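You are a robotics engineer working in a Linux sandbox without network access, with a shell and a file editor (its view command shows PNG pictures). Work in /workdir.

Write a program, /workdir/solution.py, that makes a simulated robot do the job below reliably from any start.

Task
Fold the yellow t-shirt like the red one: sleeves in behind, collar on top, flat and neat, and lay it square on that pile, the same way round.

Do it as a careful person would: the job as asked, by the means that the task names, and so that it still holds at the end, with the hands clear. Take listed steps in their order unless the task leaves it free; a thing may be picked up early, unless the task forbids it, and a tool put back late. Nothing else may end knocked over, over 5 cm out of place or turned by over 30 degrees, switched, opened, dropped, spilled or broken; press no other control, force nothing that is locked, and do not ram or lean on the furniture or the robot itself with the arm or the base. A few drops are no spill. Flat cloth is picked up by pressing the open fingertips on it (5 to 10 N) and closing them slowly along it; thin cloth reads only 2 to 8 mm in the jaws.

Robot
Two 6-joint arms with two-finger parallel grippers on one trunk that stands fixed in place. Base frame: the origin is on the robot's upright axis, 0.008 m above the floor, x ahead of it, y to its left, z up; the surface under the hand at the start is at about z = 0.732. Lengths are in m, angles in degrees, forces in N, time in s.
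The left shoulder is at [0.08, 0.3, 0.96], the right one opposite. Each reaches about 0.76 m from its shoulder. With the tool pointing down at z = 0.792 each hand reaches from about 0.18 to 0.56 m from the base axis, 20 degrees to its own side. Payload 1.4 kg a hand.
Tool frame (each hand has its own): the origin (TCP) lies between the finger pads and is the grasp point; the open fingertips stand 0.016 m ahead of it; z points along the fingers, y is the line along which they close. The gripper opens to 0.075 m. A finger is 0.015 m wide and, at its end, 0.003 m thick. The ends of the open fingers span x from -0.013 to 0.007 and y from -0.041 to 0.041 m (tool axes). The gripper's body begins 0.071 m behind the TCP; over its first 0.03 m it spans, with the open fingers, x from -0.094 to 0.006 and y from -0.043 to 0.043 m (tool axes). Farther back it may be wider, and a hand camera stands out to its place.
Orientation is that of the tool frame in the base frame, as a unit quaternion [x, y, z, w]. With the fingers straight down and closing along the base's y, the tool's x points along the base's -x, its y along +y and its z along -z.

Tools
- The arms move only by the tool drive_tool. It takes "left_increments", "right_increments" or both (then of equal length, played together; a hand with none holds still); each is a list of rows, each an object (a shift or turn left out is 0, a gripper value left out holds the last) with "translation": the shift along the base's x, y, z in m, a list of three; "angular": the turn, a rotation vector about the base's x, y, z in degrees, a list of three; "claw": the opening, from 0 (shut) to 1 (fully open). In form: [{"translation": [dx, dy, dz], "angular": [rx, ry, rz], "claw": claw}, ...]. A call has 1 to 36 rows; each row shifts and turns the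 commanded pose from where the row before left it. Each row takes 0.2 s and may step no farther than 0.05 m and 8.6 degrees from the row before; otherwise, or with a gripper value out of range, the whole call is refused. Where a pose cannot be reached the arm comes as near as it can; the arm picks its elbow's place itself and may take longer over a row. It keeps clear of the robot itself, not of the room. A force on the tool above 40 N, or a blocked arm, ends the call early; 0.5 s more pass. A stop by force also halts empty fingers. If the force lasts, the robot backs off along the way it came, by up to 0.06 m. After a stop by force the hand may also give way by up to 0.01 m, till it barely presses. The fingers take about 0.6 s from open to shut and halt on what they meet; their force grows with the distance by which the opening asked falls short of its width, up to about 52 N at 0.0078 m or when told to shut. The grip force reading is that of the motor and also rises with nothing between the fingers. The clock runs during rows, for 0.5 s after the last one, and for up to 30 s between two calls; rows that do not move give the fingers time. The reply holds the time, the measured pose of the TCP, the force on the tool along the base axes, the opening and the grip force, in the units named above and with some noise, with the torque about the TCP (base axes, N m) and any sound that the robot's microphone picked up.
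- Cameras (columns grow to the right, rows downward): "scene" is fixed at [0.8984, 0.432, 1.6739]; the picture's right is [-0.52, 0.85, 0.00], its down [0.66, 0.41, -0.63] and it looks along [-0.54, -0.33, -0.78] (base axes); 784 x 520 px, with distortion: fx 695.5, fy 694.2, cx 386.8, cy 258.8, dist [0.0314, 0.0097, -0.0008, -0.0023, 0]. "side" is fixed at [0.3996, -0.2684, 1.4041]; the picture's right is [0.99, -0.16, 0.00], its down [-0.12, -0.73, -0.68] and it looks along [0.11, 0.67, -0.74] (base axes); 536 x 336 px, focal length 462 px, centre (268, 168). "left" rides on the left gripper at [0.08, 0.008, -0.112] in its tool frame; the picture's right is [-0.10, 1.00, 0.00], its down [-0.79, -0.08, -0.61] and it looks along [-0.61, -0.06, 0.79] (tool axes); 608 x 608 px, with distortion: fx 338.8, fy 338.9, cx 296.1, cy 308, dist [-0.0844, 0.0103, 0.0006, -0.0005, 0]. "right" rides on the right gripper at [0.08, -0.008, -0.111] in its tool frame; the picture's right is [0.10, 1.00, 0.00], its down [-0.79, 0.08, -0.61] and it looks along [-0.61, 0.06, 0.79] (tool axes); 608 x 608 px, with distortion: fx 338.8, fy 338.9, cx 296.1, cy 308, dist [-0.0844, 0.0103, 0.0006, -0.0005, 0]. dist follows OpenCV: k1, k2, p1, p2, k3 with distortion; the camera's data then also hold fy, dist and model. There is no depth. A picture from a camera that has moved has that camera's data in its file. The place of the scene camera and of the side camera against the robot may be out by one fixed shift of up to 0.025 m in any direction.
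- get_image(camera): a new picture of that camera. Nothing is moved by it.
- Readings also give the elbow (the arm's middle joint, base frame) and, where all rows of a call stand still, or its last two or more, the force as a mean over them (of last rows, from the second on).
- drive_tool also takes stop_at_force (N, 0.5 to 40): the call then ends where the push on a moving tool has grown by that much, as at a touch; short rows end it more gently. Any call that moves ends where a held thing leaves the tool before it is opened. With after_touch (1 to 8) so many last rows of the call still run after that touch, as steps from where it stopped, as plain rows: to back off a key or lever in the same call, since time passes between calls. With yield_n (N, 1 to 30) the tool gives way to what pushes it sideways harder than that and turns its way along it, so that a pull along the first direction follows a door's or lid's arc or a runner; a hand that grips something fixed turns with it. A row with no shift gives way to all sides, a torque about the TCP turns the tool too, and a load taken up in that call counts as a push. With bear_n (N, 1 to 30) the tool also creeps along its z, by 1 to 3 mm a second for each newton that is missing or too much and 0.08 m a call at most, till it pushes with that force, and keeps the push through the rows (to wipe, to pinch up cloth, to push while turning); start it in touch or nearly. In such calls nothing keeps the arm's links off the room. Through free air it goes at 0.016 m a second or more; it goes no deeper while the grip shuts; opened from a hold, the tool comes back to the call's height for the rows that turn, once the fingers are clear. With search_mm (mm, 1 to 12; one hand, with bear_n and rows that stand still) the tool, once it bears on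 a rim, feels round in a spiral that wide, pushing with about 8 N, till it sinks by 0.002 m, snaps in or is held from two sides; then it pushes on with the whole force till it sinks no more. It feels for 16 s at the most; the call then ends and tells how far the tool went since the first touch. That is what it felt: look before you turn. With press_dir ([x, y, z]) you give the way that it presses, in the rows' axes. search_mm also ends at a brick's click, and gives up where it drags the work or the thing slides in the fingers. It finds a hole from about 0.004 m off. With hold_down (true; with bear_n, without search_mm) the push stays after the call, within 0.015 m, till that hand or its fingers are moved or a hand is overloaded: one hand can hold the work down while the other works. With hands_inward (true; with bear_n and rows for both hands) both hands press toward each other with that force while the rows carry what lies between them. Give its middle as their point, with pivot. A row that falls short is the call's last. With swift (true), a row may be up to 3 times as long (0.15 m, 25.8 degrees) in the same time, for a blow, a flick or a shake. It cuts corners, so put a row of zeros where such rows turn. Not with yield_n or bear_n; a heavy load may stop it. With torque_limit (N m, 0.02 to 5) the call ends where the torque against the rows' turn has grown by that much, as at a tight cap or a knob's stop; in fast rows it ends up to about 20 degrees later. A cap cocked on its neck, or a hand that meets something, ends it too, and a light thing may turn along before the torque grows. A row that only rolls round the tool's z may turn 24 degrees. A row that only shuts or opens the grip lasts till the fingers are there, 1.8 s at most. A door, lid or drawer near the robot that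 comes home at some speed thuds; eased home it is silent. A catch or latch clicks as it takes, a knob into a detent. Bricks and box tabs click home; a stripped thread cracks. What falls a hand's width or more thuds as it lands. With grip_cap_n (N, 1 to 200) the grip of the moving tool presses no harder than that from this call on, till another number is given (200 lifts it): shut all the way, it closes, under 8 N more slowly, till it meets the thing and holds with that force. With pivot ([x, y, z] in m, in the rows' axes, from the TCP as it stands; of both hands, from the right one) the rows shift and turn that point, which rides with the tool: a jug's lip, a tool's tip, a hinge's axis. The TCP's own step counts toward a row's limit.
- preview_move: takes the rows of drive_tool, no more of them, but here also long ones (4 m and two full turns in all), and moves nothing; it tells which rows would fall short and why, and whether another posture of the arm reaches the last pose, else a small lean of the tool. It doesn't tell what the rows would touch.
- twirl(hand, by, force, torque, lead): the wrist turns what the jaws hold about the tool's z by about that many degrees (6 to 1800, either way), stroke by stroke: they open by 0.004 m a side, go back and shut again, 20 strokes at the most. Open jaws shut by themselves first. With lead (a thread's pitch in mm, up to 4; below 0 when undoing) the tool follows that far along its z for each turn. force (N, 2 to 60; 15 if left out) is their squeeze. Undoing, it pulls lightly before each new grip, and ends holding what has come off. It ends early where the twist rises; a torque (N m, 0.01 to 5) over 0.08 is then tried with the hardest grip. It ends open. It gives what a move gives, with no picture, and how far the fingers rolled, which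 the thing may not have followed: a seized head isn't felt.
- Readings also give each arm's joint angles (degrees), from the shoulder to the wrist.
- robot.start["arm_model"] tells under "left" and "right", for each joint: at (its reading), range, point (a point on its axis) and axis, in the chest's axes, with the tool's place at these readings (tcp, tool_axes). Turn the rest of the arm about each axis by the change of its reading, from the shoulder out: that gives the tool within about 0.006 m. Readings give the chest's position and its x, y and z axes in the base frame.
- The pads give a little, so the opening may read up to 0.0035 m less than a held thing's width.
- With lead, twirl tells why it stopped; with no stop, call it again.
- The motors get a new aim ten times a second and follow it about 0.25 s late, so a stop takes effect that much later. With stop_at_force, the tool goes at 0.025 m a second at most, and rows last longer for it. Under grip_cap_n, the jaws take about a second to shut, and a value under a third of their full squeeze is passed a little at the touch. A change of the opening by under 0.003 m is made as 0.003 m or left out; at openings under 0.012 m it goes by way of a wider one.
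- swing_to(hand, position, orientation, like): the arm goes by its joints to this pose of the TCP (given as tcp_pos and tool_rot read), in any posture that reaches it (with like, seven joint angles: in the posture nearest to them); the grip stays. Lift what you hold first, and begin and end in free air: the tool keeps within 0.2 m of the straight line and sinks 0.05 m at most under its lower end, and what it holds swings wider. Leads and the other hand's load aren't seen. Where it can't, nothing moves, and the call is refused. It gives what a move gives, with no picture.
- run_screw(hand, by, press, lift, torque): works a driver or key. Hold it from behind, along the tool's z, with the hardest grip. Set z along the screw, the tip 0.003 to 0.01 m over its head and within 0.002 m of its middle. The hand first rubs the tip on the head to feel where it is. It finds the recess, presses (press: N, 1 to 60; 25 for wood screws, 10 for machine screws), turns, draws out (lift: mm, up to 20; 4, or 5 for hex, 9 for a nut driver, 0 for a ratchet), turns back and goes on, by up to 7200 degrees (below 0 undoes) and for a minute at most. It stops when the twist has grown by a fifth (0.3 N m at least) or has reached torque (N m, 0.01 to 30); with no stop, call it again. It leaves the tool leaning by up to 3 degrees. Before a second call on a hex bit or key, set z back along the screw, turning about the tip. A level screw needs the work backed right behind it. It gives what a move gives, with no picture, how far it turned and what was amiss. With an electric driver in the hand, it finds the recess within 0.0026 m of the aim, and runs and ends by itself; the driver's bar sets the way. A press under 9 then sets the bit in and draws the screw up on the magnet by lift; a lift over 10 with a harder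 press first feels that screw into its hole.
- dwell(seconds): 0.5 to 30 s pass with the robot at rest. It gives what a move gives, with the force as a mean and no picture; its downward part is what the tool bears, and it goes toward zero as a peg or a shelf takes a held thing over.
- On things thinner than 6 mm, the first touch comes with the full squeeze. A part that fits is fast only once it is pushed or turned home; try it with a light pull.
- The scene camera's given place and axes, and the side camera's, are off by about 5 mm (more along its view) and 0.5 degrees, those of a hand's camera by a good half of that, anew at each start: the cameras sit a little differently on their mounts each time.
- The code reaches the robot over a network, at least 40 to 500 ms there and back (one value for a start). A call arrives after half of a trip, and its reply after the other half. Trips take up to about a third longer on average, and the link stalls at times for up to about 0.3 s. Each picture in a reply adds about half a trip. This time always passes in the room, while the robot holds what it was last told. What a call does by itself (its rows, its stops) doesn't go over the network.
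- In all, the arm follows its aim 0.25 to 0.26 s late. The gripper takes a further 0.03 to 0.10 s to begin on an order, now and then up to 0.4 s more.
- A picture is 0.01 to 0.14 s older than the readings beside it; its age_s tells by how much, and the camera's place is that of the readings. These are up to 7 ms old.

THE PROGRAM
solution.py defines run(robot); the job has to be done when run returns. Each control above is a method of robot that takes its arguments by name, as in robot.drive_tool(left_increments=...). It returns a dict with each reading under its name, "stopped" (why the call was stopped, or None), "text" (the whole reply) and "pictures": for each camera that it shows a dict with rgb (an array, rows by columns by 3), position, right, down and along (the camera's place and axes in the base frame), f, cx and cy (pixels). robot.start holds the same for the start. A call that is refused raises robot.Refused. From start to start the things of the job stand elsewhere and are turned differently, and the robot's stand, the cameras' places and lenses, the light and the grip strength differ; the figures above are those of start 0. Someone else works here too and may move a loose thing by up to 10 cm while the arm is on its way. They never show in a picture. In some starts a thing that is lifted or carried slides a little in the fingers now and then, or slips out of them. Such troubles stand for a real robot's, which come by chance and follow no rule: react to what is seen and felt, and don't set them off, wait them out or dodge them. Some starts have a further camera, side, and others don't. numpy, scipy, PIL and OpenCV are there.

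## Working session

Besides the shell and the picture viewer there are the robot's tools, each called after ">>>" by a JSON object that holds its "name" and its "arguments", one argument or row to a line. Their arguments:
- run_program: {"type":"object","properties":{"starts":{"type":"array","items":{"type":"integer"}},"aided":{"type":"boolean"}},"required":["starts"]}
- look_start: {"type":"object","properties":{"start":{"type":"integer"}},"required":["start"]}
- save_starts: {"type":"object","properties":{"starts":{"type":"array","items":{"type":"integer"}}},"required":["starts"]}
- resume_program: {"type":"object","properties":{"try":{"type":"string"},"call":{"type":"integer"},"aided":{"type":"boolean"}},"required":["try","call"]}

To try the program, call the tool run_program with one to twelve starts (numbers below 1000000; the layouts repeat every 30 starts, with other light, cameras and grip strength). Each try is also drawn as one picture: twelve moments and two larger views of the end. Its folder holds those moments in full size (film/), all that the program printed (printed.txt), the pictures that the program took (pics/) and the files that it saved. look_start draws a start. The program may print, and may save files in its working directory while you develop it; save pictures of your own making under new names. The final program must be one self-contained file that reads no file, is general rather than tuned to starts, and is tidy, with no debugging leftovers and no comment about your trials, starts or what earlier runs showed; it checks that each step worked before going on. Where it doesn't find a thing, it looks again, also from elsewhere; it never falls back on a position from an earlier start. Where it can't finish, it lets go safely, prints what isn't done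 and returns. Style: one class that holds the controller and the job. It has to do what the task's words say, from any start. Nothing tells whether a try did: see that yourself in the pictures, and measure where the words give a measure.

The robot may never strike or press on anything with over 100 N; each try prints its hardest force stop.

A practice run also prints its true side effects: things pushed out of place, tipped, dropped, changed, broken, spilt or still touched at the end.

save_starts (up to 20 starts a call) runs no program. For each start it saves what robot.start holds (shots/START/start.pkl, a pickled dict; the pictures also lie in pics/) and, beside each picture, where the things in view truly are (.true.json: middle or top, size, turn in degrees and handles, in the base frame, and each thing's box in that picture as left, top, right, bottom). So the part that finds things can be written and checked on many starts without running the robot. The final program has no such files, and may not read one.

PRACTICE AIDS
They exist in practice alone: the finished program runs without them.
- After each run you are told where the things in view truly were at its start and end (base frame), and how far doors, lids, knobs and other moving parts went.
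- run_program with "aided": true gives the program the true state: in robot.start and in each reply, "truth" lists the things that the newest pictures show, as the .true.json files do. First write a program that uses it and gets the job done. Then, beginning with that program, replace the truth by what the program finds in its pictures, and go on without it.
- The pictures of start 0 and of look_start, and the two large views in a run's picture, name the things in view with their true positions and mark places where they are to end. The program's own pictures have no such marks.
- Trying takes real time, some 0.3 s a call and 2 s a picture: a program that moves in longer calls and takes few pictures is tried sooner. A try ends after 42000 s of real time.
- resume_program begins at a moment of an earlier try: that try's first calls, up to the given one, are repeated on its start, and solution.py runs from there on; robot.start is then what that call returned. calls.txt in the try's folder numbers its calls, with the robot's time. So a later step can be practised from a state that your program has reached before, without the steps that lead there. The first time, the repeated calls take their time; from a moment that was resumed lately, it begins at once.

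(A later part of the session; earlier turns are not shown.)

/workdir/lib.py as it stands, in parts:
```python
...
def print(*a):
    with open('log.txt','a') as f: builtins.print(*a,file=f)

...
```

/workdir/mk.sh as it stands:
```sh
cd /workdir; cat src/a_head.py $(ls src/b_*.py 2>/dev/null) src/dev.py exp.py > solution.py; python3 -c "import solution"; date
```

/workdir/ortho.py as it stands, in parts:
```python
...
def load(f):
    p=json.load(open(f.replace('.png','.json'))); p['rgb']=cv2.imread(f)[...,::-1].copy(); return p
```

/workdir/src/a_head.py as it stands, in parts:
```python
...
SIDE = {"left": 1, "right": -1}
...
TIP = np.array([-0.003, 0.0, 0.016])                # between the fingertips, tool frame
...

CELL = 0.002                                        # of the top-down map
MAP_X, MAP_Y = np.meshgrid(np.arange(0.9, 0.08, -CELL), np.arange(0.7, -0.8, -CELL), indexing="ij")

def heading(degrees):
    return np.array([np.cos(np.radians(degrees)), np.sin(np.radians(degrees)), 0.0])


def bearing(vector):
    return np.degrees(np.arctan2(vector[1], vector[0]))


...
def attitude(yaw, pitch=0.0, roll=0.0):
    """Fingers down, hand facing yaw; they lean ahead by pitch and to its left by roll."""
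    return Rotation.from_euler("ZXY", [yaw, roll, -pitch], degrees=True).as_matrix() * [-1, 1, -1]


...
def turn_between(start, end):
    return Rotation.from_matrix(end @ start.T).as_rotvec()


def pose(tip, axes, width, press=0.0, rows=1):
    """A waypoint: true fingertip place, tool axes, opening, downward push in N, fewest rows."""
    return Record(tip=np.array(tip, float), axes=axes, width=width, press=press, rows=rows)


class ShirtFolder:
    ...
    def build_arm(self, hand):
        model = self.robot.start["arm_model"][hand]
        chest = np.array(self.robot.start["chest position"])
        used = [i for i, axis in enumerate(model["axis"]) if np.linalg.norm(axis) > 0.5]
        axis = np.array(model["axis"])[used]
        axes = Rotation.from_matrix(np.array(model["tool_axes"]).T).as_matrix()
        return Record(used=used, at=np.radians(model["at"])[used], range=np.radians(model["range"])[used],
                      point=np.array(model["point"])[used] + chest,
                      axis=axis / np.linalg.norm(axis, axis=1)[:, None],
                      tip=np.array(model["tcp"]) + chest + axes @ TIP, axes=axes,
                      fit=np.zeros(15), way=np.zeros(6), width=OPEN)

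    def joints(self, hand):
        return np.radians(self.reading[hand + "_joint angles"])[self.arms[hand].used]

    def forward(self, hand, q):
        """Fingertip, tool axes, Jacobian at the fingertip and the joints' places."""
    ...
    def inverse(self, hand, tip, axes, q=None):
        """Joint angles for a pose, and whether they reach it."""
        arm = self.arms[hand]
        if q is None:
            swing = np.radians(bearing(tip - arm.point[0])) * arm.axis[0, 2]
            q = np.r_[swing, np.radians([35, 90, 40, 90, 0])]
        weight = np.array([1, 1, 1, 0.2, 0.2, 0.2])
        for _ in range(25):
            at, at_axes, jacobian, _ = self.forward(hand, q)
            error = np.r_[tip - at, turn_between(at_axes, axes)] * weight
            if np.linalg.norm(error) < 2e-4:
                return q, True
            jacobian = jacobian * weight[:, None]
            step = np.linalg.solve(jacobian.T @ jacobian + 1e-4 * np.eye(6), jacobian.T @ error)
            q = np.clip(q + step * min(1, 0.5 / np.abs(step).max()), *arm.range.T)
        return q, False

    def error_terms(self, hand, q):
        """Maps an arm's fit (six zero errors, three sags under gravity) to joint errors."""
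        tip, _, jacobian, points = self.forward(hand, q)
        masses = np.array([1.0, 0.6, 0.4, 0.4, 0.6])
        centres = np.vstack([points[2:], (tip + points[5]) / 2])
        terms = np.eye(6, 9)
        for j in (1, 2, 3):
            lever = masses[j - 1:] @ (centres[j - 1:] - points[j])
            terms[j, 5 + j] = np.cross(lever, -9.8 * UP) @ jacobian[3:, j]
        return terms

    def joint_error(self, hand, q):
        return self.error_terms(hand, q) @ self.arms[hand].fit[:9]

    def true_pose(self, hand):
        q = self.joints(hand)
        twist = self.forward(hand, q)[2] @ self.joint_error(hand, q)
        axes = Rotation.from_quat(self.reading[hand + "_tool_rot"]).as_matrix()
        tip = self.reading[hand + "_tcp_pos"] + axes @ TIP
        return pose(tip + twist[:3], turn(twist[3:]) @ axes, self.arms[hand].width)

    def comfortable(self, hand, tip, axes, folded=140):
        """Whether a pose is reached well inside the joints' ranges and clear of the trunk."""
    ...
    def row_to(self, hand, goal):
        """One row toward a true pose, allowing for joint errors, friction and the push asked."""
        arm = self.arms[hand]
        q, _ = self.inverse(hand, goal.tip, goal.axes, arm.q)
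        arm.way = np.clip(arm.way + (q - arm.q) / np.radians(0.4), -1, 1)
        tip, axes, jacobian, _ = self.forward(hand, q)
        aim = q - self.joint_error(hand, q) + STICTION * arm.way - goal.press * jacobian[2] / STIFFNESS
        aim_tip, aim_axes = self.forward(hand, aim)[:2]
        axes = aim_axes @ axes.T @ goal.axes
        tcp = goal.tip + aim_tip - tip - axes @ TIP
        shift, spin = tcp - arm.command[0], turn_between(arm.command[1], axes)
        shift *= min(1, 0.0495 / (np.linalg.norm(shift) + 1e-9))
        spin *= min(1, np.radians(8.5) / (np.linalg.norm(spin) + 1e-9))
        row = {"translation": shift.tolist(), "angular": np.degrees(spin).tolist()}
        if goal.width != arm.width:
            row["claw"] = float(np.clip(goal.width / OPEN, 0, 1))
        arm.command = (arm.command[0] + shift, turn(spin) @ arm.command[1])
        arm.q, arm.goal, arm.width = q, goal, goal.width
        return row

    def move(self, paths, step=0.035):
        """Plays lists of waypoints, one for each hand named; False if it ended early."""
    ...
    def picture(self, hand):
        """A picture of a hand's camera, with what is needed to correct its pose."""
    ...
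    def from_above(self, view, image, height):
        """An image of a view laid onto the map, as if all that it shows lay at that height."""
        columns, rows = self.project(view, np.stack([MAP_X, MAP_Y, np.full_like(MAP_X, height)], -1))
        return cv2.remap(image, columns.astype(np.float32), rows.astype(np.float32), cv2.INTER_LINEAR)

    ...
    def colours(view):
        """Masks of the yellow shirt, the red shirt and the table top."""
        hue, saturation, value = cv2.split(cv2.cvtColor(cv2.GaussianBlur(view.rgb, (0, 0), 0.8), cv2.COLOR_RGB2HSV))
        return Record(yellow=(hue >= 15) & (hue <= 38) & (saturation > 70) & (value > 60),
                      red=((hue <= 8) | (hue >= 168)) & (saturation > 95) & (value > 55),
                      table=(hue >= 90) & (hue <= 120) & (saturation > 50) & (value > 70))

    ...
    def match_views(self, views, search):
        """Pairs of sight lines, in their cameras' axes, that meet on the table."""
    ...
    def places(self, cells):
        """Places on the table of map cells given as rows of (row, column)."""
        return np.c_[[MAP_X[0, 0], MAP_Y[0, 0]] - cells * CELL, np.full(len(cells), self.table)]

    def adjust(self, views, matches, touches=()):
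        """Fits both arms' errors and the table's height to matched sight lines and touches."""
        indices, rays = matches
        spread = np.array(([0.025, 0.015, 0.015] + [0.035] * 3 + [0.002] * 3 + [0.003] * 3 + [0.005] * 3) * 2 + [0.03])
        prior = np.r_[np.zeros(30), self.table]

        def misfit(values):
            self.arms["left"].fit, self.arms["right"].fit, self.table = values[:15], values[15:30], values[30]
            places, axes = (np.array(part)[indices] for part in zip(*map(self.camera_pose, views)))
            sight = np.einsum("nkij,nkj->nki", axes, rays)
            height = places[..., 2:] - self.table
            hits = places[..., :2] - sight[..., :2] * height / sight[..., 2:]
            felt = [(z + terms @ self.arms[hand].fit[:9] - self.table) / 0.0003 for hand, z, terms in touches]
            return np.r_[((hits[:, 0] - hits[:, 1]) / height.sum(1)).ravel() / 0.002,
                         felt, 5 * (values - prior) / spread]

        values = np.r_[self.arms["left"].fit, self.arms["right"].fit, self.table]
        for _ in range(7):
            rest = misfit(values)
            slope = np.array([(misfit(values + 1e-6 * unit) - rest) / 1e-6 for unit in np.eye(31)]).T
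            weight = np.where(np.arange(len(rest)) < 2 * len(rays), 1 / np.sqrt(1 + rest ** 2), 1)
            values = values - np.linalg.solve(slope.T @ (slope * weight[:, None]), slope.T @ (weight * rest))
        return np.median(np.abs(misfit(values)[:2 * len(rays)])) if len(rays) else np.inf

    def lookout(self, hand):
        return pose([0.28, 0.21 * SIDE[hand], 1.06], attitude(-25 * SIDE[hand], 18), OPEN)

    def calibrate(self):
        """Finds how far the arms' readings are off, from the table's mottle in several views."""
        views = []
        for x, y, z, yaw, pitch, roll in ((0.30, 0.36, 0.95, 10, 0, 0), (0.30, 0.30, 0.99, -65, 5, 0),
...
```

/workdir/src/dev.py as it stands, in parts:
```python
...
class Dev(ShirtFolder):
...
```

>>> {"name": "run_program", "arguments": {
  "starts": [0,2,3,5,6,7,8,11,12,15,16,18],
  "aided": true
}}

```text
start 0: the program ran to its end; ended at 41 s after 45 calls; force stops 0; side effects: none; picture: runs/009_start0/film.png
truly, at the start (base frame, m): yellow t-shirt middle [0.478, 0.166, 0.735], its own corners (two of the hem, then the upper outer ends) [[0.268, 0.023, 0.734], [0.278, 0.324, 0.735], [0.587, 0.393, 0.735], [0.571, -0.067, 0.735]], the middle of its top edge [0.658, 0.161, 0.734], 100% lying open; folded red t-shirt middle [0.531, -0.301, 0.763], turned -64.0 degrees; folded white t-shirt middle [0.532, -0.291, 0.742], turned -66.0 degrees
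truly, at the end (base frame, m): yellow t-shirt middle [0.478, 0.166, 0.735], its own corners (two of the hem, then the upper outer ends) [[0.268, 0.023, 0.734], [0.278, 0.324, 0.735], [0.587, 0.393, 0.735], [0.571, -0.067, 0.735]], the middle of its top edge [0.658, 0.161, 0.734], 100% lying open; folded red t-shirt middle [0.531, -0.301, 0.763], turned -64.0 degrees; folded white t-shirt middle [0.532, -0.291, 0.742], turned -66.0 degrees

start 2: the program ran to its end; ended at 45 s after 45 calls; force stops 0; side effects: none; picture: runs/009_start2/film.png
truly, at the start (base frame, m): yellow t-shirt middle [0.448, 0.079, 0.739], its own corners (two of the hem, then the upper outer ends) [[0.253, -0.084, 0.739], [0.234, 0.217, 0.74], [0.535, 0.315, 0.74], [0.563, -0.145, 0.74]], the middle of its top edge [0.628, 0.09, 0.739], 100% lying open; folded red t-shirt middle [0.545, -0.316, 0.768], turned -116.0 degrees; folded white t-shirt middle [0.546, -0.311, 0.747], turned -119.0 degrees
truly, at the end (base frame, m): yellow t-shirt middle [0.448, 0.079, 0.739], its own corners (two of the hem, then the upper outer ends) [[0.253, -0.084, 0.739], [0.234, 0.217, 0.74], [0.535, 0.315, 0.74], [0.563, -0.145, 0.74]], the middle of its top edge [0.628, 0.09, 0.739], 100% lying open; folded red t-shirt middle [0.545, -0.316, 0.768], turned -116.0 degrees; folded white t-shirt middle [0.546, -0.311, 0.747], turned -119.0 degrees

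start 3: the program ran to its end; ended at 38 s after 45 calls; force stops 0; side effects: none; picture: runs/009_start3/film.png
truly, at the start (base frame, m): yellow t-shirt middle [0.438, 0.042, 0.738], its own corners (two of the hem, then the upper outer ends) [[0.209, -0.067, 0.737], [0.265, 0.229, 0.738], [0.581, 0.25, 0.739], [0.495, -0.203, 0.739]], the middle of its top edge [0.616, 0.009, 0.737], 100% lying open; folded red t-shirt middle [0.35, -0.381, 0.766], turned -87.0 degrees; folded white t-shirt middle [0.355, -0.373, 0.745], turned -90.0 degrees
truly, at the end (base frame, m): yellow t-shirt middle [0.438, 0.042, 0.738], its own corners (two of the hem, then the upper outer ends) [[0.209, -0.067, 0.737], [0.265, 0.229, 0.738], [0.581, 0.25, 0.739], [0.495, -0.203, 0.739]], the middle of its top edge [0.616, 0.009, 0.737], 100% lying open; folded red t-shirt middle [0.35, -0.381, 0.766], turned -87.0 degrees; folded white t-shirt middle [0.355, -0.373, 0.745], turned -90.0 degrees

start 5: the program ran to its end; ended at 42 s after 45 calls; force stops 0; side effects: none; picture: runs/009_start5/film.png
truly, at the start (base frame, m): yellow t-shirt middle [0.411, 0.12, 0.739], its own corners (two of the hem, then the upper outer ends) [[0.239, -0.067, 0.738], [0.182, 0.229, 0.739], [0.467, 0.365, 0.74], [0.554, -0.087, 0.739]], the middle of its top edge [0.588, 0.154, 0.738], 100% lying open; folded red t-shirt middle [0.386, -0.381, 0.767], turned -58.0 degrees; folded white t-shirt middle [0.386, -0.374, 0.746], turned -61.0 degrees
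truly, at the end (base frame, m): yellow t-shirt middle [0.411, 0.12, 0.739], its own corners (two of the hem, then the upper outer ends) [[0.239, -0.067, 0.738], [0.182, 0.229, 0.739], [0.467, 0.365, 0.74], [0.554, -0.087, 0.739]], the middle of its top edge [0.588, 0.154, 0.738], 100% lying open; folded red t-shirt middle [0.386, -0.381, 0.767], turned -58.0 degrees; folded white t-shirt middle [0.386, -0.374, 0.746], turned -61.0 degrees

start 6: the program ran to its end; ended at 49 s after 45 calls; force stops 0; side effects: none; picture: runs/009_start6/film.png
truly, at the start (base frame, m): yellow t-shirt middle [0.469, -0.093, 0.74], its own corners (two of the hem, then the upper outer ends) [[0.236, -0.195, 0.739], [0.303, 0.099, 0.74], [0.619, 0.109, 0.74], [0.517, -0.34, 0.74]], the middle of its top edge [0.645, -0.133, 0.739], 100% lying open; folded red t-shirt middle [0.344, -0.508, 0.768], turned -122.0 degrees; folded white t-shirt middle [0.346, -0.507, 0.747], turned -124.0 degrees
truly, at the end (base frame, m): yellow t-shirt middle [0.469, -0.093, 0.74], its own corners (two of the hem, then the upper outer ends) [[0.236, -0.195, 0.739], [0.303, 0.099, 0.74], [0.619, 0.109, 0.74], [0.517, -0.34, 0.74]], the middle of its top edge [0.645, -0.133, 0.739], 100% lying open; folded red t-shirt middle [0.344, -0.508, 0.768], turned -122.0 degrees; folded white t-shirt middle [0.346, -0.507, 0.747], turned -124.0 degrees

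start 7: the program ran to its end; ended at 37 s after 45 calls; force stops 0; side effects: none; picture: runs/009_start7/film.png
truly, at the start (base frame, m): yellow t-shirt middle [0.487, 0.092, 0.752], its own corners (two of the hem, then the upper outer ends) [[0.252, -0.005, 0.752], [0.325, 0.287, 0.752], [0.641, 0.29, 0.753], [0.529, -0.156, 0.753]], the middle of its top edge [0.662, 0.048, 0.751], 100% lying open; folded red t-shirt middle [0.506, -0.295, 0.78], turned -48.0 degrees; folded white t-shirt middle [0.505, -0.292, 0.76], turned -51.0 degrees
truly, at the end (base frame, m): yellow t-shirt middle [0.487, 0.092, 0.752], its own corners (two of the hem, then the upper outer ends) [[0.252, -0.005, 0.752], [0.325, 0.287, 0.752], [0.641, 0.29, 0.753], [0.529, -0.156, 0.753]], the middle of its top edge [0.662, 0.048, 0.751], 100% lying open; folded red t-shirt middle [0.506, -0.295, 0.78], turned -48.0 degrees; folded white t-shirt middle [0.505, -0.292, 0.76], turned -51.0 degrees

start 8: the program ran to its end; ended at 59 s after 45 calls; force stops 0; side effects: none; picture: runs/009_start8/film.png
truly, at the start (base frame, m): yellow t-shirt middle [0.432, -0.118, 0.736], its own corners (two of the hem, then the upper outer ends) [[0.189, -0.195, 0.736], [0.286, 0.091, 0.737], [0.601, 0.068, 0.737], [0.454, -0.368, 0.737]], the middle of its top edge [0.602, -0.175, 0.736], 100% lying open; folded red t-shirt middle [0.431, -0.512, 0.765], turned -61.0 degrees; folded white t-shirt middle [0.43, -0.509, 0.744], turned -63.0 degrees
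truly, at the end (base frame, m): yellow t-shirt middle [0.432, -0.118, 0.736], its own corners (two of the hem, then the upper outer ends) [[0.189, -0.195, 0.736], [0.286, 0.091, 0.737], [0.601, 0.068, 0.737], [0.454, -0.368, 0.737]], the middle of its top edge [0.602, -0.175, 0.736], 100% lying open; folded red t-shirt middle [0.431, -0.512, 0.765], turned -61.0 degrees

start 11: the program ran to its end; ended at 52 s after 45 calls; force stops 0; side effects: none; picture: runs/009_start11/film.png
truly, at the start (base frame, m): yellow t-shirt middle [0.494, -0.082, 0.749], its own corners (two of the hem, then the upper outer ends) [[0.286, -0.227, 0.748], [0.293, 0.074, 0.749], [0.601, 0.146, 0.749], [0.59, -0.314, 0.749]], the middle of its top edge [0.675, -0.086, 0.748], 100% lying open; folded red t-shirt middle [0.366, -0.484, 0.777], turned -60.0 degrees; folded white t-shirt middle [0.366, -0.478, 0.756], turned -63.0 degrees
truly, at the end (base frame, m): yellow t-shirt middle [0.494, -0.082, 0.749], its own corners (two of the hem, then the upper outer ends) [[0.286, -0.227, 0.748], [0.293, 0.074, 0.749], [0.601, 0.146, 0.749], [0.59, -0.314, 0.749]], the middle of its top edge [0.675, -0.086, 0.748], 100% lying open; folded red t-shirt middle [0.366, -0.484, 0.777], turned -60.0 degrees; folded white t-shirt middle [0.366, -0.478, 0.756], turned -63.0 degrees

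start 12: the program ran to its end; ended at 48 s after 45 calls; force stops 0; side effects: none; picture: runs/009_start12/film.png
truly, at the start (base frame, m): yellow t-shirt middle [0.398, 0.018, 0.735], its own corners (two of the hem, then the upper outer ends) [[0.203, -0.145, 0.735], [0.184, 0.156, 0.736], [0.485, 0.254, 0.736], [0.513, -0.205, 0.736]], the middle of its top edge [0.578, 0.029, 0.735], 100% lying open; folded red t-shirt middle [0.271, -0.335, 0.764], turned -95.0 degrees; folded white t-shirt middle [0.276, -0.33, 0.743], turned -97.0 degrees
truly, at the end (base frame, m): yellow t-shirt middle [0.398, 0.018, 0.735], its own corners (two of the hem, then the upper outer ends) [[0.203, -0.145, 0.735], [0.184, 0.156, 0.736], [0.485, 0.254, 0.736], [0.513, -0.205, 0.736]], the middle of its top edge [0.578, 0.029, 0.735], 100% lying open; folded red t-shirt middle [0.271, -0.335, 0.764], turned -95.0 degrees; folded white t-shirt middle [0.276, -0.33, 0.743], turned -97.0 degrees

start 15: the program ran to its end; ended at 48 s after 45 calls; force stops 0; side effects: none; picture: runs/009_start15/film.png
truly, at the start (base frame, m): yellow t-shirt middle [0.512, 0.019, 0.74], its own corners (two of the hem, then the upper outer ends) [[0.324, -0.152, 0.74], [0.293, 0.147, 0.741], [0.589, 0.258, 0.741], [0.637, -0.2, 0.741]], the middle of its top edge [0.692, 0.037, 0.74], 100% lying open; folded red t-shirt middle [0.354, -0.411, 0.769], turned -115.0 degrees; folded white t-shirt middle [0.358, -0.409, 0.748], turned -118.0 degrees
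truly, at the end (base frame, m): yellow t-shirt middle [0.512, 0.019, 0.74], its own corners (two of the hem, then the upper outer ends) [[0.324, -0.152, 0.74], [0.293, 0.147, 0.741], [0.589, 0.258, 0.741], [0.637, -0.2, 0.741]], the middle of its top edge [0.692, 0.037, 0.74], 100% lying open; folded red t-shirt middle [0.354, -0.411, 0.769], turned -115.0 degrees; folded white t-shirt middle [0.358, -0.409, 0.748], turned -118.0 degrees

start 16: the program ran to its end; ended at 45 s after 45 calls; force stops 0; side effects: none; picture: runs/009_start16/film.png
truly, at the start (base frame, m): yellow t-shirt middle [0.454, -0.002, 0.743], its own corners (two of the hem, then the upper outer ends) [[0.24, -0.14, 0.743], [0.259, 0.161, 0.743], [0.569, 0.222, 0.744], [0.541, -0.238, 0.744]], the middle of its top edge [0.634, -0.013, 0.743], 100% lying open; folded red t-shirt middle [0.462, -0.487, 0.771], turned -56.0 degrees; folded white t-shirt middle [0.461, -0.486, 0.751], turned -58.0 degrees
truly, at the end (base frame, m): yellow t-shirt middle [0.454, -0.002, 0.743], its own corners (two of the hem, then the upper outer ends) [[0.24, -0.14, 0.743], [0.259, 0.161, 0.743], [0.569, 0.222, 0.744], [0.541, -0.238, 0.744]], the middle of its top edge [0.634, -0.013, 0.743], 100% lying open; folded red t-shirt middle [0.462, -0.487, 0.771], turned -56.0 degrees

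start 18: the program ran to its end; ended at 38 s after 45 calls; force stops 0; side effects: none; picture: runs/009_start18/film.png
truly, at the start (base frame, m): yellow t-shirt middle [0.387, 0.123, 0.745], its own corners (two of the hem, then the upper outer ends) [[0.197, -0.046, 0.745], [0.169, 0.254, 0.745], [0.466, 0.362, 0.746], [0.509, -0.097, 0.746]], the middle of its top edge [0.566, 0.14, 0.744], 100% lying open; folded red t-shirt middle [0.268, -0.369, 0.773], turned -87.0 degrees; folded white t-shirt middle [0.274, -0.364, 0.753], turned -90.0 degrees
truly, at the end (base frame, m): yellow t-shirt middle [0.387, 0.123, 0.745], its own corners (two of the hem, then the upper outer ends) [[0.197, -0.046, 0.745], [0.169, 0.254, 0.745], [0.466, 0.362, 0.746], [0.509, -0.097, 0.746]], the middle of its top edge [0.566, 0.14, 0.744], 100% lying open; folded red t-shirt middle [0.268, -0.369, 0.773], turned -87.0 degrees; folded white t-shirt middle [0.274, -0.364, 0.753], turned -90.0 degrees
```

```bash
cd /workdir && cat > off.py <<'E'
import pickle,glob,sys,time,re
exec(''.join(open(f).read() for f in ['src/a_head.py']+sorted(glob.glob('src/b_*.py'))))
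np.set_printoptions(suppress=True,precision=4,linewidth=200)
class Off(ShirtFolder):
    def note(s,*a): pass
    def __init__(s,n):
        d=s.d=pickle.load(open(f'runs/009_start{n}/data.pkl','rb'))
        super().__init__(Record(start=d['start'])); s.views=[]
        for h,shot,r in d['views']:
            s.reading=r; s.robot.get_image=lambda camera:{'pictures':{h:shot}}; s.views.append(s.picture(h))
        s.truth=d['truth']; s.zt=s.truth['folded red t-shirt']['centre'][2]-0.0312
        y=s.truth['yellow t-shirt']; c=np.array(y['own_corners']); s.o=(c[0]+c[1])/2; s.ang=bearing(np.array(y['neck'])-s.o)
STARTS=[0,2,3,5,6,7,8,11,12,15,16,18]
half=np.array([(0,0),(0,.15),(.235,.15),(.215,.19),(.305,.235),(.365,.128),(.4,.055),(.385,0)])
poly=np.vstack([half,half[::-1]*[1,-1]])
T=np.vstack([np.linspace(a,b,int(np.linalg.norm(a-b)*2000)+1) for a,b in zip(poly,poly[1:])])
from scipy.spatial import cKDTree
tree=cKDTree(T)
def shirt_err(c,views):
    P=[]
    for v in views:
        k=c.colours(v); y=c.from_above(v,k.yellow.astype('f'),c.table+0.003)>0.5; t=c.from_above(v,k.table.astype('f'),c.table+0.003)>0.5
        y=y.astype(np.uint8); e=(y>cv2.erode(y,np.ones((3,3))))&(cv2.dilate(t.astype(np.uint8),np.ones((7,7)))>0)
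        P.append(c.places(np.argwhere(e)))
    P=(np.vstack(P)-c.o)@np.array([heading(c.ang),heading(c.ang+90)]).T
    x=np.zeros(3)
    for i in range(60):
        R=np.array([[np.cos(x[2]),-np.sin(x[2])],[np.sin(x[2]),np.cos(x[2])]]);Q=(P-[.2,0]-x[:2])@R+[.2,0]
        d,j=tree.query(Q);k=d<max(0.008,0.04-i*.001);E=(Q-T[j])[k];L=Q[k]-Q[k].mean(0)
        x+=1.5*np.r_[E.mean(0),(L[:,0]*E[:,1]-L[:,1]*E[:,0]).sum()/(L**2).sum()]
    return np.r_[x[:2]*1000,np.degrees(x[2])].round(1)
E
cat > t1.py <<'E'
from off import *
import os
for n in STARTS:
    c=Off(n);t=time.time()
    if os.path.exists(f'/tmp/m{n}.pkl'): m=pickle.load(open(f'/tmp/m{n}.pkl','rb'))
    else:
        for search in (28,6):
            m=c.match_views(c.views,search); c.adjust(c.views,m)
        pickle.dump(m,open(f'/tmp/m{n}.pkl','wb'))
    q=c.adjust(c.views,m)
    print(n,len(m[0]),(m[0].sum(1)%2).sum(),'q%.2f dz %.1f'%(q,(c.table-c.zt)*1000),shirt_err(c,c.views[-4::2]),shirt_err(c,c.views[-3::2]),*[np.degrees(a.fit[:6]).round(1) for a in c.arms.values()],'%.0fs'%(time.time()-t))
E
python3 t1.py
```

```text
0 4917 2307 q0.59 dz -2.4 [-6.2  1.3 -0.1] [-5.5 -1.2 -0.5] [ 0.8 -0.6 -0.4 -0.1  1.8 -2.1] [-0.5 -0.1 -0.1  0.9 -0.8 -3.1] 5s
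2 4810 2205 q0.65 dz 0.7 [-9.6  8.5  1. ] [-8.9  6.   1. ] [-1.3 -0.7  0.3  1.5 -0.6 -2.4] [ 1.5 -0.2 -0.4  0.2  1.2 -1.2] 5s
3 5097 2457 q0.69 dz 1.4 [13.9 -8.5 -1.7] [15.7 -9.6 -2.1] [ 2.2 -0.3 -0.9 -4.8  1.3  2.2] [-2.1 -1.7  0.7 -2.3 -0.5  3.2] 5s
5 4663 2045 q0.60 dz -0.8 [-4.6  5.2  0.3] [-4.   3.   0.4] [ 0.3 -0.2 -0.3 -0.1  2.4  1.4] [ 0.6 -0.8  0.1 -1.1  0.8  0.5] 6s
6 3584 953 q0.67 dz 6.4 [-17.8  15.3   3.1] [-20.7  15.2   2.6] [-4.  -0.7 -0.6  7.4 -1.6  0.8] [ 2.6 -1.5  0.5 -0.2 -0.7  2.6] 5s
7 4220 1650 q0.65 dz 5.4 [-19.4 -11.4  -0.6] [-21.5 -12.3  -1.1] [ 0.9 -0.6  0.1  3.8 -0.8 -0.9] [-0.5 -1.1  0.2  5.   0.7 -2. ] 4s
8 4293 1699 q0.62 dz -2.3 [-6.  -0.7  0.2] [-7.7 -2.7  0.2] [ 0.6 -0.9  0.2  0.8  2.3  0.7] [ 0.6 -0.1 -0.5  0.6  1.2 -0.1] 5s
11 4253 1733 q0.62 dz 1.7 [-12.8  -2.9  -0.5] [-12.3  -5.7  -0.9] [ 1.3 -0.4 -0.5  1.3  1.4 -4.2] [-0.8 -0.4 -0.4  2.7  0.7  2.7] 5s
12 4510 1891 q0.57 dz -1.9 [-3.3 -2.4 -0.9] [-3.5 -5.1 -0.8] [ 1.8  0.1 -0.6 -0.9  3.3 -0.4] [ 0.  -0.3 -0.2  1.   2.4 -0.6] 5s
15 4866 2231 q0.70 dz 4.9 [-7.4  4.6  0.7] [-6.8  2.1  0.1] [-0.8 -0.9 -0.4  1.3 -1.3 -1.6] [ 0.1 -1.2  0.   0.3 -0.9 -0.2] 5s
16 4730 2090 q0.67 dz 3.1 [-4.4 -3.2 -0.5] [-4.3 -4.7 -0.6] [ 0.4 -1.1  0.1 -1.1 -0.5  1.3] [-0.6 -0.6 -0.6  1.   0.8  2.8] 5s
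18 5266 2644 q0.64 dz 0.7 [1.  6.6 1.1] [0.6 3.2 1.4] [-1.7 -0.6  0.2 -1.6 -1.3 -0.2] [ 1.2 -0.3 -0.7 -3.5  0.5 -0.7] 6s
```

```bash
cd /workdir && cat > t2.py <<'E'
from off import *
class O2(Off):
    def camera_pose(s,v):
        p,a=super().camera_pose(v); return p+s.sh[v.hand],a
    def adj(self,views,matches,base,cam,tipw):
        indices, rays = matches
        spread = np.array(([0.025, 0.015, 0.015] + [0.05] * 3 + [0.002] * 3 + [cam] * 3 + [0.005] * 3) * 2 + [0.03]+[base]*6)
        prior = np.r_[np.zeros(30), self.table,np.zeros(6)]
        N={}
        for h,s in SIDE.items():
            q=self.inverse(h,np.array([.36,.15*s,.82]),attitude(0))[0]; N[h]=self.forward(h,q)[2][:3]@self.error_terms(h,q)
        def misfit(values):
            self.arms["left"].fit, self.arms["right"].fit, self.table = values[:15], values[15:30], values[30]
            self.sh=dict(left=values[31:34],right=values[34:])
            places, axes = (np.array(part)[indices] for part in zip(*map(self.camera_pose, views)))
            sight = np.einsum("nkij,nkj->nki", axes, rays)
            height = places[..., 2:] - self.table
            hits = places[..., :2] - sight[..., :2] * height / sight[..., 2:]
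            self.te=np.ravel([N[h]@self.arms[h].fit[:9]+self.sh[h] for h in SIDE])
            return np.r_[((hits[:, 0] - hits[:, 1]) / height.sum(1)).ravel() / 0.002, 5*self.te/tipw, 5 * (values - prior) / spread]
        values = prior
        for _ in range(10):
            rest = misfit(values)
            slope = np.array([(misfit(values + 1e-6 * unit) - rest) / 1e-6 for unit in np.eye(37)]).T
            weight = np.where(np.arange(len(rest)) < 2 * len(rays), 1 / np.sqrt(1 + rest ** 2), 1)
            values = values - np.linalg.solve(slope.T @ (slope * weight[:, None]), slope.T @ (weight * rest))
        return np.median(np.abs(misfit(values)[:2 * len(rays)]))
for n in STARTS:
  for a in((.05,.003,.004),(1e-4,.05,1),(.05,.05,1)):
    if a[1]>.01 and n not in(3,6,7):continue
    c=O2(n);m=pickle.load(open(f'/tmp/m{n}.pkl','rb'))
    q=c.adj(c.views,m,*a)
    print(n,'q%.2f dz %.1f'%(q,(c.table-c.zt)*1000),shirt_err(c,c.views[-4::2]),shirt_err(c,c.views[-3::2]),*[np.degrees(a.fit[:6]).round(1) for a in c.arms.values()],*[(a.fit[9:12]*1000).round() for a in c.arms.values()],(c.te*1000).round())
E
python3 t2.py
```

```text
0 q0.57 dz -0.9 [-5.7  2.5  0.5] [-4.3  0.6  0. ] [ 0.2 -0.9 -0.1 -0.1  1.8 -2.1] [ 0.1 -0.6  0.1  1.1 -0.8 -3.1] [ 1. -3. -6.] [-4. -4.  2.] [ 0.  3.  1. -0. -3. -1.]
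2 q0.65 dz 0.4 [-4.2 -1.2 -0.1] [-3.3 -3.5 -0.1] [-0.1 -0.8  0.4  1.5 -0.6 -2.4] [ 0.4 -0.3 -0.4  0.3  1.2 -1.2] [ 1. -0. -5.] [ 3. -1. -2.] [-0.  3. -0. -0. -3.  0.]
3 q0.67 dz 0.6 [-2.3  2.9 -0.2] [-1.2  1.1 -0.4] [ 0.8  0.5 -0.8 -5.3  1.3  2.3] [-0.5 -1.4  0.4 -2.4 -0.6  3.2] [0. 0. 0.] [ 3. -1. -1.] [-1. -5. -0.  1.  5.  0.]
3 q0.70 dz 1.3 [14.  -8.4 -1.7] [15.7 -9.7 -2.1] [ 2.2 -0.3 -0.8 -4.9  1.3  2.3] [-2.1 -1.7  0.8 -2.4 -0.5  3.2] [ 1.  2. -0.] [ 3. -1.  1.] [ 17. -19.  -3.  10.  -5.   1.]
3 q0.68 dz 2.3 [12.   4.   0.1] [13.2  2.1 -0.1] [ 0.4  0.5 -0.8 -5.3  1.4  2.3] [-0.2 -1.4  0.4 -2.3 -0.6  3.2] [1. 0. 0.] [ 3. -1. -1.] [13. -7.  1. 17.  3.  2.]
5 q0.60 dz -0.2 [-6.5  2.2  0.2] [-6.  -0.3  0.2] [ 0.5 -0.  -0.3 -0.2  2.4  1.4] [ 0.4 -0.8 -0.  -1.1  0.8  0.5] [ 2.  1. -6.] [-3. -3.  0.] [-0.  1. -0.  0. -1.  0.]
6 q0.60 dz 0.0 [-0.5 -9.7 -0.5] [ -1.9 -11.8  -0.6] [-0.4 -0.2 -0.8  7.4 -1.3  0.8] [-0.5 -0.2 -0.5 -0.4 -0.7  2.7] [-2.  4. -0.] [-0. -2. -5.] [ 1.  9. -1. -1. -9.  1.]
6 q0.68 dz 7.0 [-18.   15.3   3.1] [-20.7  15.1   2.6] [-4.  -0.8 -0.6  7.5 -1.6  0.7] [ 2.6 -1.5  0.5 -0.2 -0.7  2.6] [-2.  5.  1.] [-1. -0. -6.] [-25.  30.   5.  -9.  17.   3.]
6 q0.61 dz 2.6 [-16.4  -7.3  -0.7] [-17.7  -9.9  -0.8] [-0.2 -0.3 -0.7  7.3 -1.3  0.7] [-0.8  0.  -0.4 -0.5 -0.7  2.7] [-3.  5. -0.] [-0. -2. -5.] [-13.  16.   2. -17.  -4.   3.]
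7 q0.63 dz 0.6 [-1.1  2.9 -0.2] [-2.7  1.  -0.6] [ 0.7 -0.1 -0.4  3.7 -0.8 -0.8] [-0.1 -0.8 -0.2  5.1  0.7 -1.9] [ 1. -2. -3.] [ 1. -2.  1.] [ -1.  10.  -0.   1. -10.   0.]
7 q0.65 dz 5.4 [-19.4 -11.3  -0.6] [-21.3 -12.3  -1.1] [ 0.9 -0.6  0.1  3.8 -0.8 -0.9] [-0.5 -1.1  0.1  5.1  0.7 -2. ] [ 1. -2. -3.] [ 1. -1.  2.] [-21.   1.   3. -22. -17.   4.]
7 q0.63 dz -4.0 [-20.   -7.1  -0.1] [-21.5  -9.3  -0.5] [ 0.6  0.  -0.3  3.6 -0.8 -0.8] [ 0.1 -0.8 -0.1  5.   0.7 -2. ] [ 1. -3. -3.] [ 1. -2.  1.] [-22.   5.  -5. -20. -16.  -4.]
8 q0.61 dz -1.1 [-2.4 -1.4  0.2] [-4.6 -2.6  0.1] [ 0.6 -1.1  0.3  0.9  2.3  0.7] [ 0.4 -0.5 -0.4  0.8  1.2 -0.2] [ 0. -0. -8.] [-4. -1. -4.] [-0.  3.  1.  0. -3. -1.]
11 q0.62 dz 1.4 [-5.   1.6  0.2] [-5.1 -0.3 -0.2] [ 0.6 -0.4 -0.3  1.2  1.4 -4.2] [-0.2 -1.  -0.5  3.1  0.7  2.7] [-0. -1.  0.] [0. 1. 1.] [-1.  5.  1.  1. -5. -1.]
12 q0.54 dz 2.0 [-3.4  2.7  0.2] [-3.3  1.2 -0. ] [ 0.8 -0.5 -0.2 -0.7  3.3 -0.5] [ 0.8 -0.8 -0.   1.3  2.4 -0.7] [-0.  2.  2.] [ -1.  -1. -12.] [ 0.  3. -1. -0. -3.  1.]
15 q0.63 dz -1.9 [-2.8  0.7  0.1] [-2.3 -3.2 -0.3] [-0.2 -0.1 -1.1  1.1 -1.3 -1.5] [-0.3 -0.3 -0.6  0.  -0.9 -0.1] [-5. -1. -4.] [ 3. -1. -2.] [ 1.  3.  0. -1. -3.  0.]
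16 q0.63 dz -0.4 [-4.   2.  -0.6] [-4.5 -0.  -0.5] [ 0.4 -0.7  0.  -1.4 -0.5  1.4] [-0.5 -0.3 -0.9  1.1  0.8  2.9] [-2. -2. -6.] [-3. -4. -4.] [ 1.  1.  0. -1. -1. -0.]
18 q0.64 dz 1.8 [-5.8 -0.1 -0.4] [-6.  -3.2 -0.1] [-0.3 -0.7  0.  -1.4 -1.3 -0.2] [-0.3  0.1 -0.6 -3.8  0.5 -0.7] [-3. -1. -7.] [-2. -0.  0.] [ 1. -3. -1. -1.  3.  1.]
```

```bash
cd /workdir && python3 - <<'E'
import re
s=open('src/a_head.py').read()
def rep(a,b):
    global s
    assert s.count(a)==1,a
    s=s.replace(a,b)
rep("fit=np.zeros(15)","fit=np.zeros(18)")
rep('''        """Joint angles for a pose, and whether they reach it."""
        arm = self.arms[hand]
''','''        """True joint angles for a true pose, and whether they reach it."""
        arm = self.arms[hand]
        tip = tip - arm.fit[9:12]
''')
rep('''        """Maps an arm's fit (six zero errors, three sags under gravity) to joint errors."""''','''        """Maps six zero errors and three sags under gravity to the joints' errors."""''')
rep('''    def true_pose(self, hand):
        q = self.joints(hand)
        twist = self.forward(hand, q)[2] @ self.joint_error(hand, q)
        axes = Rotation.from_quat(self.reading[hand + "_tool_rot"]).as_matrix()
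        tip = self.reading[hand + "_tcp_pos"] + axes @ TIP
''','''    def twist_terms(self, hand, q, point):
        """Maps the joints' errors and a shift of the arm to the shift and turn of a point on the tool."""
        _, _, jacobian, points = self.forward(hand, q)
        by_joint = np.vstack([np.cross(jacobian[3:].T, point - points).T, jacobian[3:]])
        return np.c_[by_joint @ self.error_terms(hand, q), np.eye(6, 3)]

    def true_pose(self, hand):
        axes = Rotation.from_quat(self.reading[hand + "_tool_rot"]).as_matrix()
        tip = self.reading[hand + "_tcp_pos"] + axes @ TIP
        twist = self.twist_terms(hand, self.joints(hand), tip) @ self.arms[hand].fit[:12]
''')
rep("tcp = goal.tip + aim_tip - tip - axes @ TIP","tcp = goal.tip - arm.fit[9:12] + aim_tip - tip - axes @ TIP")
rep('''        q = self.joints(hand)
        terms = self.forward(hand, q)[2][2] @ self.error_terms(hand, q)
        felt = [(hand, arm.goal.tip[2] - terms @ arm.fit[:9], terms)]''','''        terms = self.twist_terms(hand, self.joints(hand), arm.goal.tip)[2]
        felt = [(hand, arm.goal.tip[2] - terms @ arm.fit[:12], terms)]''')
rep('''        q = self.joints(hand)
        _, _, jacobian, points = self.forward(hand, q)
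        terms = np.zeros((6, 15))
        terms[:, :9] = np.vstack([np.cross(jacobian[3:].T, place - points).T, jacobian[3:]]) @ self.error_terms(hand, q)
        terms[:3, 9:12] = terms[3:, 12:] = axes
''','''        terms = np.c_[self.twist_terms(hand, self.joints(hand), place), np.kron(np.eye(2), axes)]
''')
a=s.index('    def adjust(');b=s.index('    def lookout(')
s=s[:a]+'''    def adjust(self, views, matches, touches=()):
        """Fits both arms' errors and the table's height to matched sight lines and touches."""
        indices, rays = matches
        spread = np.r_[FIT_SPREAD, FIT_SPREAD, 0.03]
        prior = np.r_[np.zeros(36), self.table]
        ahead = {}
        for hand, arm in self.arms.items():
            tip = arm.point[0] + [0.32, 0, -0.1]
            ahead[hand] = self.twist_terms(hand, self.inverse(hand, tip, attitude(0))[0], tip)[:3]

        def misfit(values):
            self.arms["left"].fit, self.arms["right"].fit, self.table = values[:18], values[18:36], values[36]
            places, axes = (np.array(part)[indices] for part in zip(*map(self.camera_pose, views)))
            sight = np.einsum("nkij,nkj->nki", axes, rays)
            height = places[..., 2:] - self.table
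            hits = places[..., :2] - sight[..., :2] * height / sight[..., 2:]
            felt = [(z + terms @ self.arms[hand].fit[:12] - self.table) / 0.0001 for hand, z, terms in touches]
            tips_off = np.ravel([ahead[hand] @ arm.fit[:12] for hand, arm in self.arms.items()])
            return np.r_[((hits[:, 0] - hits[:, 1]) / height.sum(1)).ravel() / 0.002,
                         felt, 8 * tips_off / 0.003, 8 * (values - prior) / spread]

        values = np.r_[self.arms["left"].fit, self.arms["right"].fit, self.table]
        for _ in range(8):
            rest = misfit(values)
            slope = np.array([(misfit(values + 1e-6 * unit) - rest) / 1e-6 for unit in np.eye(37)]).T
            weight = np.where(np.arange(len(rest)) < 2 * len(rays), 1 / np.sqrt(1 + rest ** 2), 1)
            values = values - np.linalg.solve(slope.T @ (slope * weight[:, None]), slope.T @ (weight * rest))
        return np.median(np.abs(misfit(values)[:2 * len(rays)])) if len(rays) else np.inf

'''+s[b:]
rep('''
CELL = 0.002 ''','''# What is fitted for each arm: joint zeros, sags, shift of the arm, shift and turn of its camera.
FIT_SPREAD = [0.01] * 3 + [0.05, 0.03, 0.035] + [0.002] * 3 + [0.03] * 3 + [0.003, 0.003, 0.006] + [0.005] * 3

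CELL = 0.002 ''')
open('src/a_head.py','w').write(s)
E
cat > t3.py <<'E'
from off import *
def sub(c,m,keep):
    k=np.isin(m[0]//2,keep).all(1); return m[0][k],m[1][k]
def handeye(c):
    out=[]
    for i,(h,s) in enumerate(SIDE.items()):
        v=c.views[18+i]
        for P,o in(((.27,.15*s),(0,0)),((.55,.2*s),(0,30)),((.4,0),(-30*s,0))):
            P=np.r_[P,c.zt]; f=c.arms[h].fit; c.arms[h].fit=f*0; q=c.inverse(h,P,attitude(*o))[0]; c.arms[h].fit=f
            tip=P+c.twist_terms(h,q,P)[:3]@f[:12]
            p,a=c.camera_pose(v); w=a@((P-v.place)@v.axes); hit=p+w*(c.table-p[2])/w[2]
            out.append(tip-hit)
    return np.array(out)*1000
sets={'a':[0,1,2,3,4,5,9],'b':[1,2,3,4,5,6,7,9,10],'c':[1,3,4,5,7,8,9,10]};E={k:[] for k in sets}
for n in STARTS:
    c=Off(n);m=pickle.load(open(f'/tmp/m{n}.pkl','rb'));q=c.adjust(c.views,m);ref=handeye(c)
    pickle.dump((c.table,{h:a.fit for h,a in c.arms.items()}),open(f'/tmp/fit{n}.pkl','wb'))
    print(n,'q%.2f dz %.1f'%(q,(c.table-c.zt)*1000),shirt_err(c,c.views[-4::2]),shirt_err(c,c.views[-3::2]))
    for k,v in sets.items():
        c=Off(n);c.adjust(c.views,sub(c,m,v));E[k].append(handeye(c)-ref)
for k in E: print(k,np.sqrt((np.array(E[k])**2).mean((0,1))),np.abs(E[k]).max((0,1)))
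E
python3 t3.py; grep -h "fall short" runs/00[23]*/printed.txt | head -3 | cut -c1-700
```

```text
0 q0.59 dz -0.9 [-4.6  1.4  0.4] [-3.6 -0.5 -0. ]
2 q0.66 dz 0.4 [-3.2  1.3 -0.2] [-2.5 -1.  -0.2]
3 q0.69 dz 1.0 [-3.1 -0.6  0.1] [-2.1 -2.2 -0.1]
5 q0.61 dz -0.2 [-5.6  2.7  0. ] [-5.   0.4  0.1]
6 q0.63 dz 1.2 [-0.7 -2.1 -0.5] [-1.8 -3.9 -0.5]
7 q0.66 dz 1.1 [-0.4  2.4  0.1] [-1.9  0.6 -0.3]
8 q0.62 dz -1.7 [-0.7 -1.   0.2] [-3.  -1.9  0.1]
11 q0.63 dz 1.0 [-2.4  0.5  0.3] [-2.4 -1.7 -0.1]
12 q0.54 dz 1.3 [-1.7  0.5  0.2] [-1.5 -0.7 -0.1]
15 q0.64 dz -0.6 [-3.2  1.6  0.1] [-2.5 -2.1 -0.3]
16 q0.65 dz 0.3 [-3.7  1.5 -0. ] [-4.  -0.5  0.1]
18 q0.65 dz 2.4 [-6.4  2.7 -0.2] [-6.8 -0.6  0.1]
a [0.6361 0.5084 1.1364] [1.6672 1.5027 2.5318]
b [0.6149 0.3835 0.4571] [1.4652 0.812  1.1583]
c [0.6164 0.2977 0.4968] [1.2935 0.7839 1.3243]
{'stopped': None, 'text': 'right hand would fall short: row 1 (row 1: joint 4 at its end (1 is at the shoulder); short by 0.282 m and 0.0 degrees; no clear posture reaches the last pose from here)', 'right hand would fall short': 'row 1 (row 1: joint 4 at its end (1 is at the shoulder); short by 0.282 m and 0.0 degrees; no clear posture reaches the last pose from here)', 'truth': [{'name': 'yellow t-shirt', 'centre': [0.411, 0.087, 0.749], 'corners': [[0.181, -0.022, 0.749], [0.466, -0.159, 0.75], [0.554, 0.293, 0.75], [0.239, 0.274, 0.749]], 'top_z': 0.755, 'own_corners': [[0.181, -0.022, 0.749], [0.239, 0.274, 0.749], [0.554, 0.293, 0.75], [0.466, -0.159, 0.75]], 'lies_open': 1.0, 'neck': 
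```

```bash
cd /workdir && cat > exp.py <<'E'
def run(robot):
    c=Dev(robot); c.table=0.735; out=[]
    c.move({h:[pose([0.33,0.3*s,0.92],attitude(0),0.04)] for h,s in SIDE.items()})
    def probe(paths):
        rows={}
        for h,P in paths.items():
            p,R=c.arms[h].command; rows[h+'_increments']=[]
            for tip,A in P:
                t=np.array(tip)-A@TIP; rows[h+'_increments'].append(dict(translation=(t-p).tolist(),angular=np.degrees(turn_between(R,A)).tolist())); p,R=t,A
        t=robot.preview_move(**rows)['text']; m=re.findall(r'\(row (\d+): ([^;]*)',t)
        return min([(int(a)-1,b[:34]) for a,b in m]) if m else (len(P),t[:30])
    for y in(-0.06,-0.15,-0.25,-0.42):
        for o in((0,0,0),(0,-15,0),(0,20,0),(0,0,-30),(0,0,30),(90,0,0),(90,30,0),(90,30,15),(-90,0,0),(-90,-20,0)):
            if y<-0.2 and o[0]: continue
            xs=np.arange(0.36,0.1,-0.01)
            k,why=probe({'right':[([.36,y,.85],attitude(*o))]+[([x,y,0.735+0.05*(y<-.2)],attitude(*o)) for x in xs]})
            mine=[x for x in xs if c.comfortable('right',np.array([x,y,0.735+0.05*(y<-.2)]),attitude(*o),170)]
            c.note('X',y,o,'%.2f'%xs[max(k-2,0)],why,'mine %.2f'%min(mine+[9]),np.degrees(c.inverse('right',np.array([xs[max(k-2,0)],y,0.735+0.05*(y<-.2)]),attitude(*o))[0]).round().astype(int))
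    for x,z in((0.27,0.735),(0.3,0.9),(0.48,0.76)):
        for o in((90,0,0),(90,15,0),(90,30,0),(90,40,0),(60,25,0),(-90,-20,0),(-90,0,0),(0,0,0),(0,0,20)):
            ys=np.arange(0.2,0.0,-0.01)
            k,why=probe({h:[([x,s*y,z],attitude(-s*o[0],o[1],-s*o[2])) for y in ys] for h,s in SIDE.items()})
            c.note('Y',x,z,o,k,'%.2f'%ys[max(k-1,0)],why)
    c.note(np.degrees(c.arms['right'].range).round().tolist(),c.arms['right'].point.round(3).tolist())
E
sh mk.sh
```

```text
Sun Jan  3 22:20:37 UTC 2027
```

>>> {"name": "run_program", "arguments": {
  "starts": [0],
  "aided": true
}}

```text
start 0: the program ran to its end; ended at 11 s after 58 calls; force stops 0; side effects: none; picture: runs/010_start0/film.png
truly, at the start (base frame, m): yellow t-shirt middle [0.478, 0.166, 0.735], its own corners (two of the hem, then the upper outer ends) [[0.268, 0.023, 0.734], [0.278, 0.324, 0.735], [0.587, 0.393, 0.735], [0.571, -0.067, 0.735]], the middle of its top edge [0.658, 0.161, 0.734], 100% lying open; folded red t-shirt middle [0.531, -0.301, 0.763], turned -64.0 degrees; folded white t-shirt middle [0.532, -0.291, 0.742], turned -66.0 degrees
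truly, at the end (base frame, m): yellow t-shirt middle [0.478, 0.166, 0.735], its own corners (two of the hem, then the upper outer ends) [[0.268, 0.023, 0.734], [0.278, 0.324, 0.735], [0.587, 0.393, 0.735], [0.571, -0.067, 0.735]], the middle of its top edge [0.658, 0.161, 0.734], 100% lying open; folded red t-shirt middle [0.531, -0.301, 0.763], turned -64.0 degrees; folded white t-shirt middle [0.532, -0.291, 0.742], turned -66.0 degrees
```

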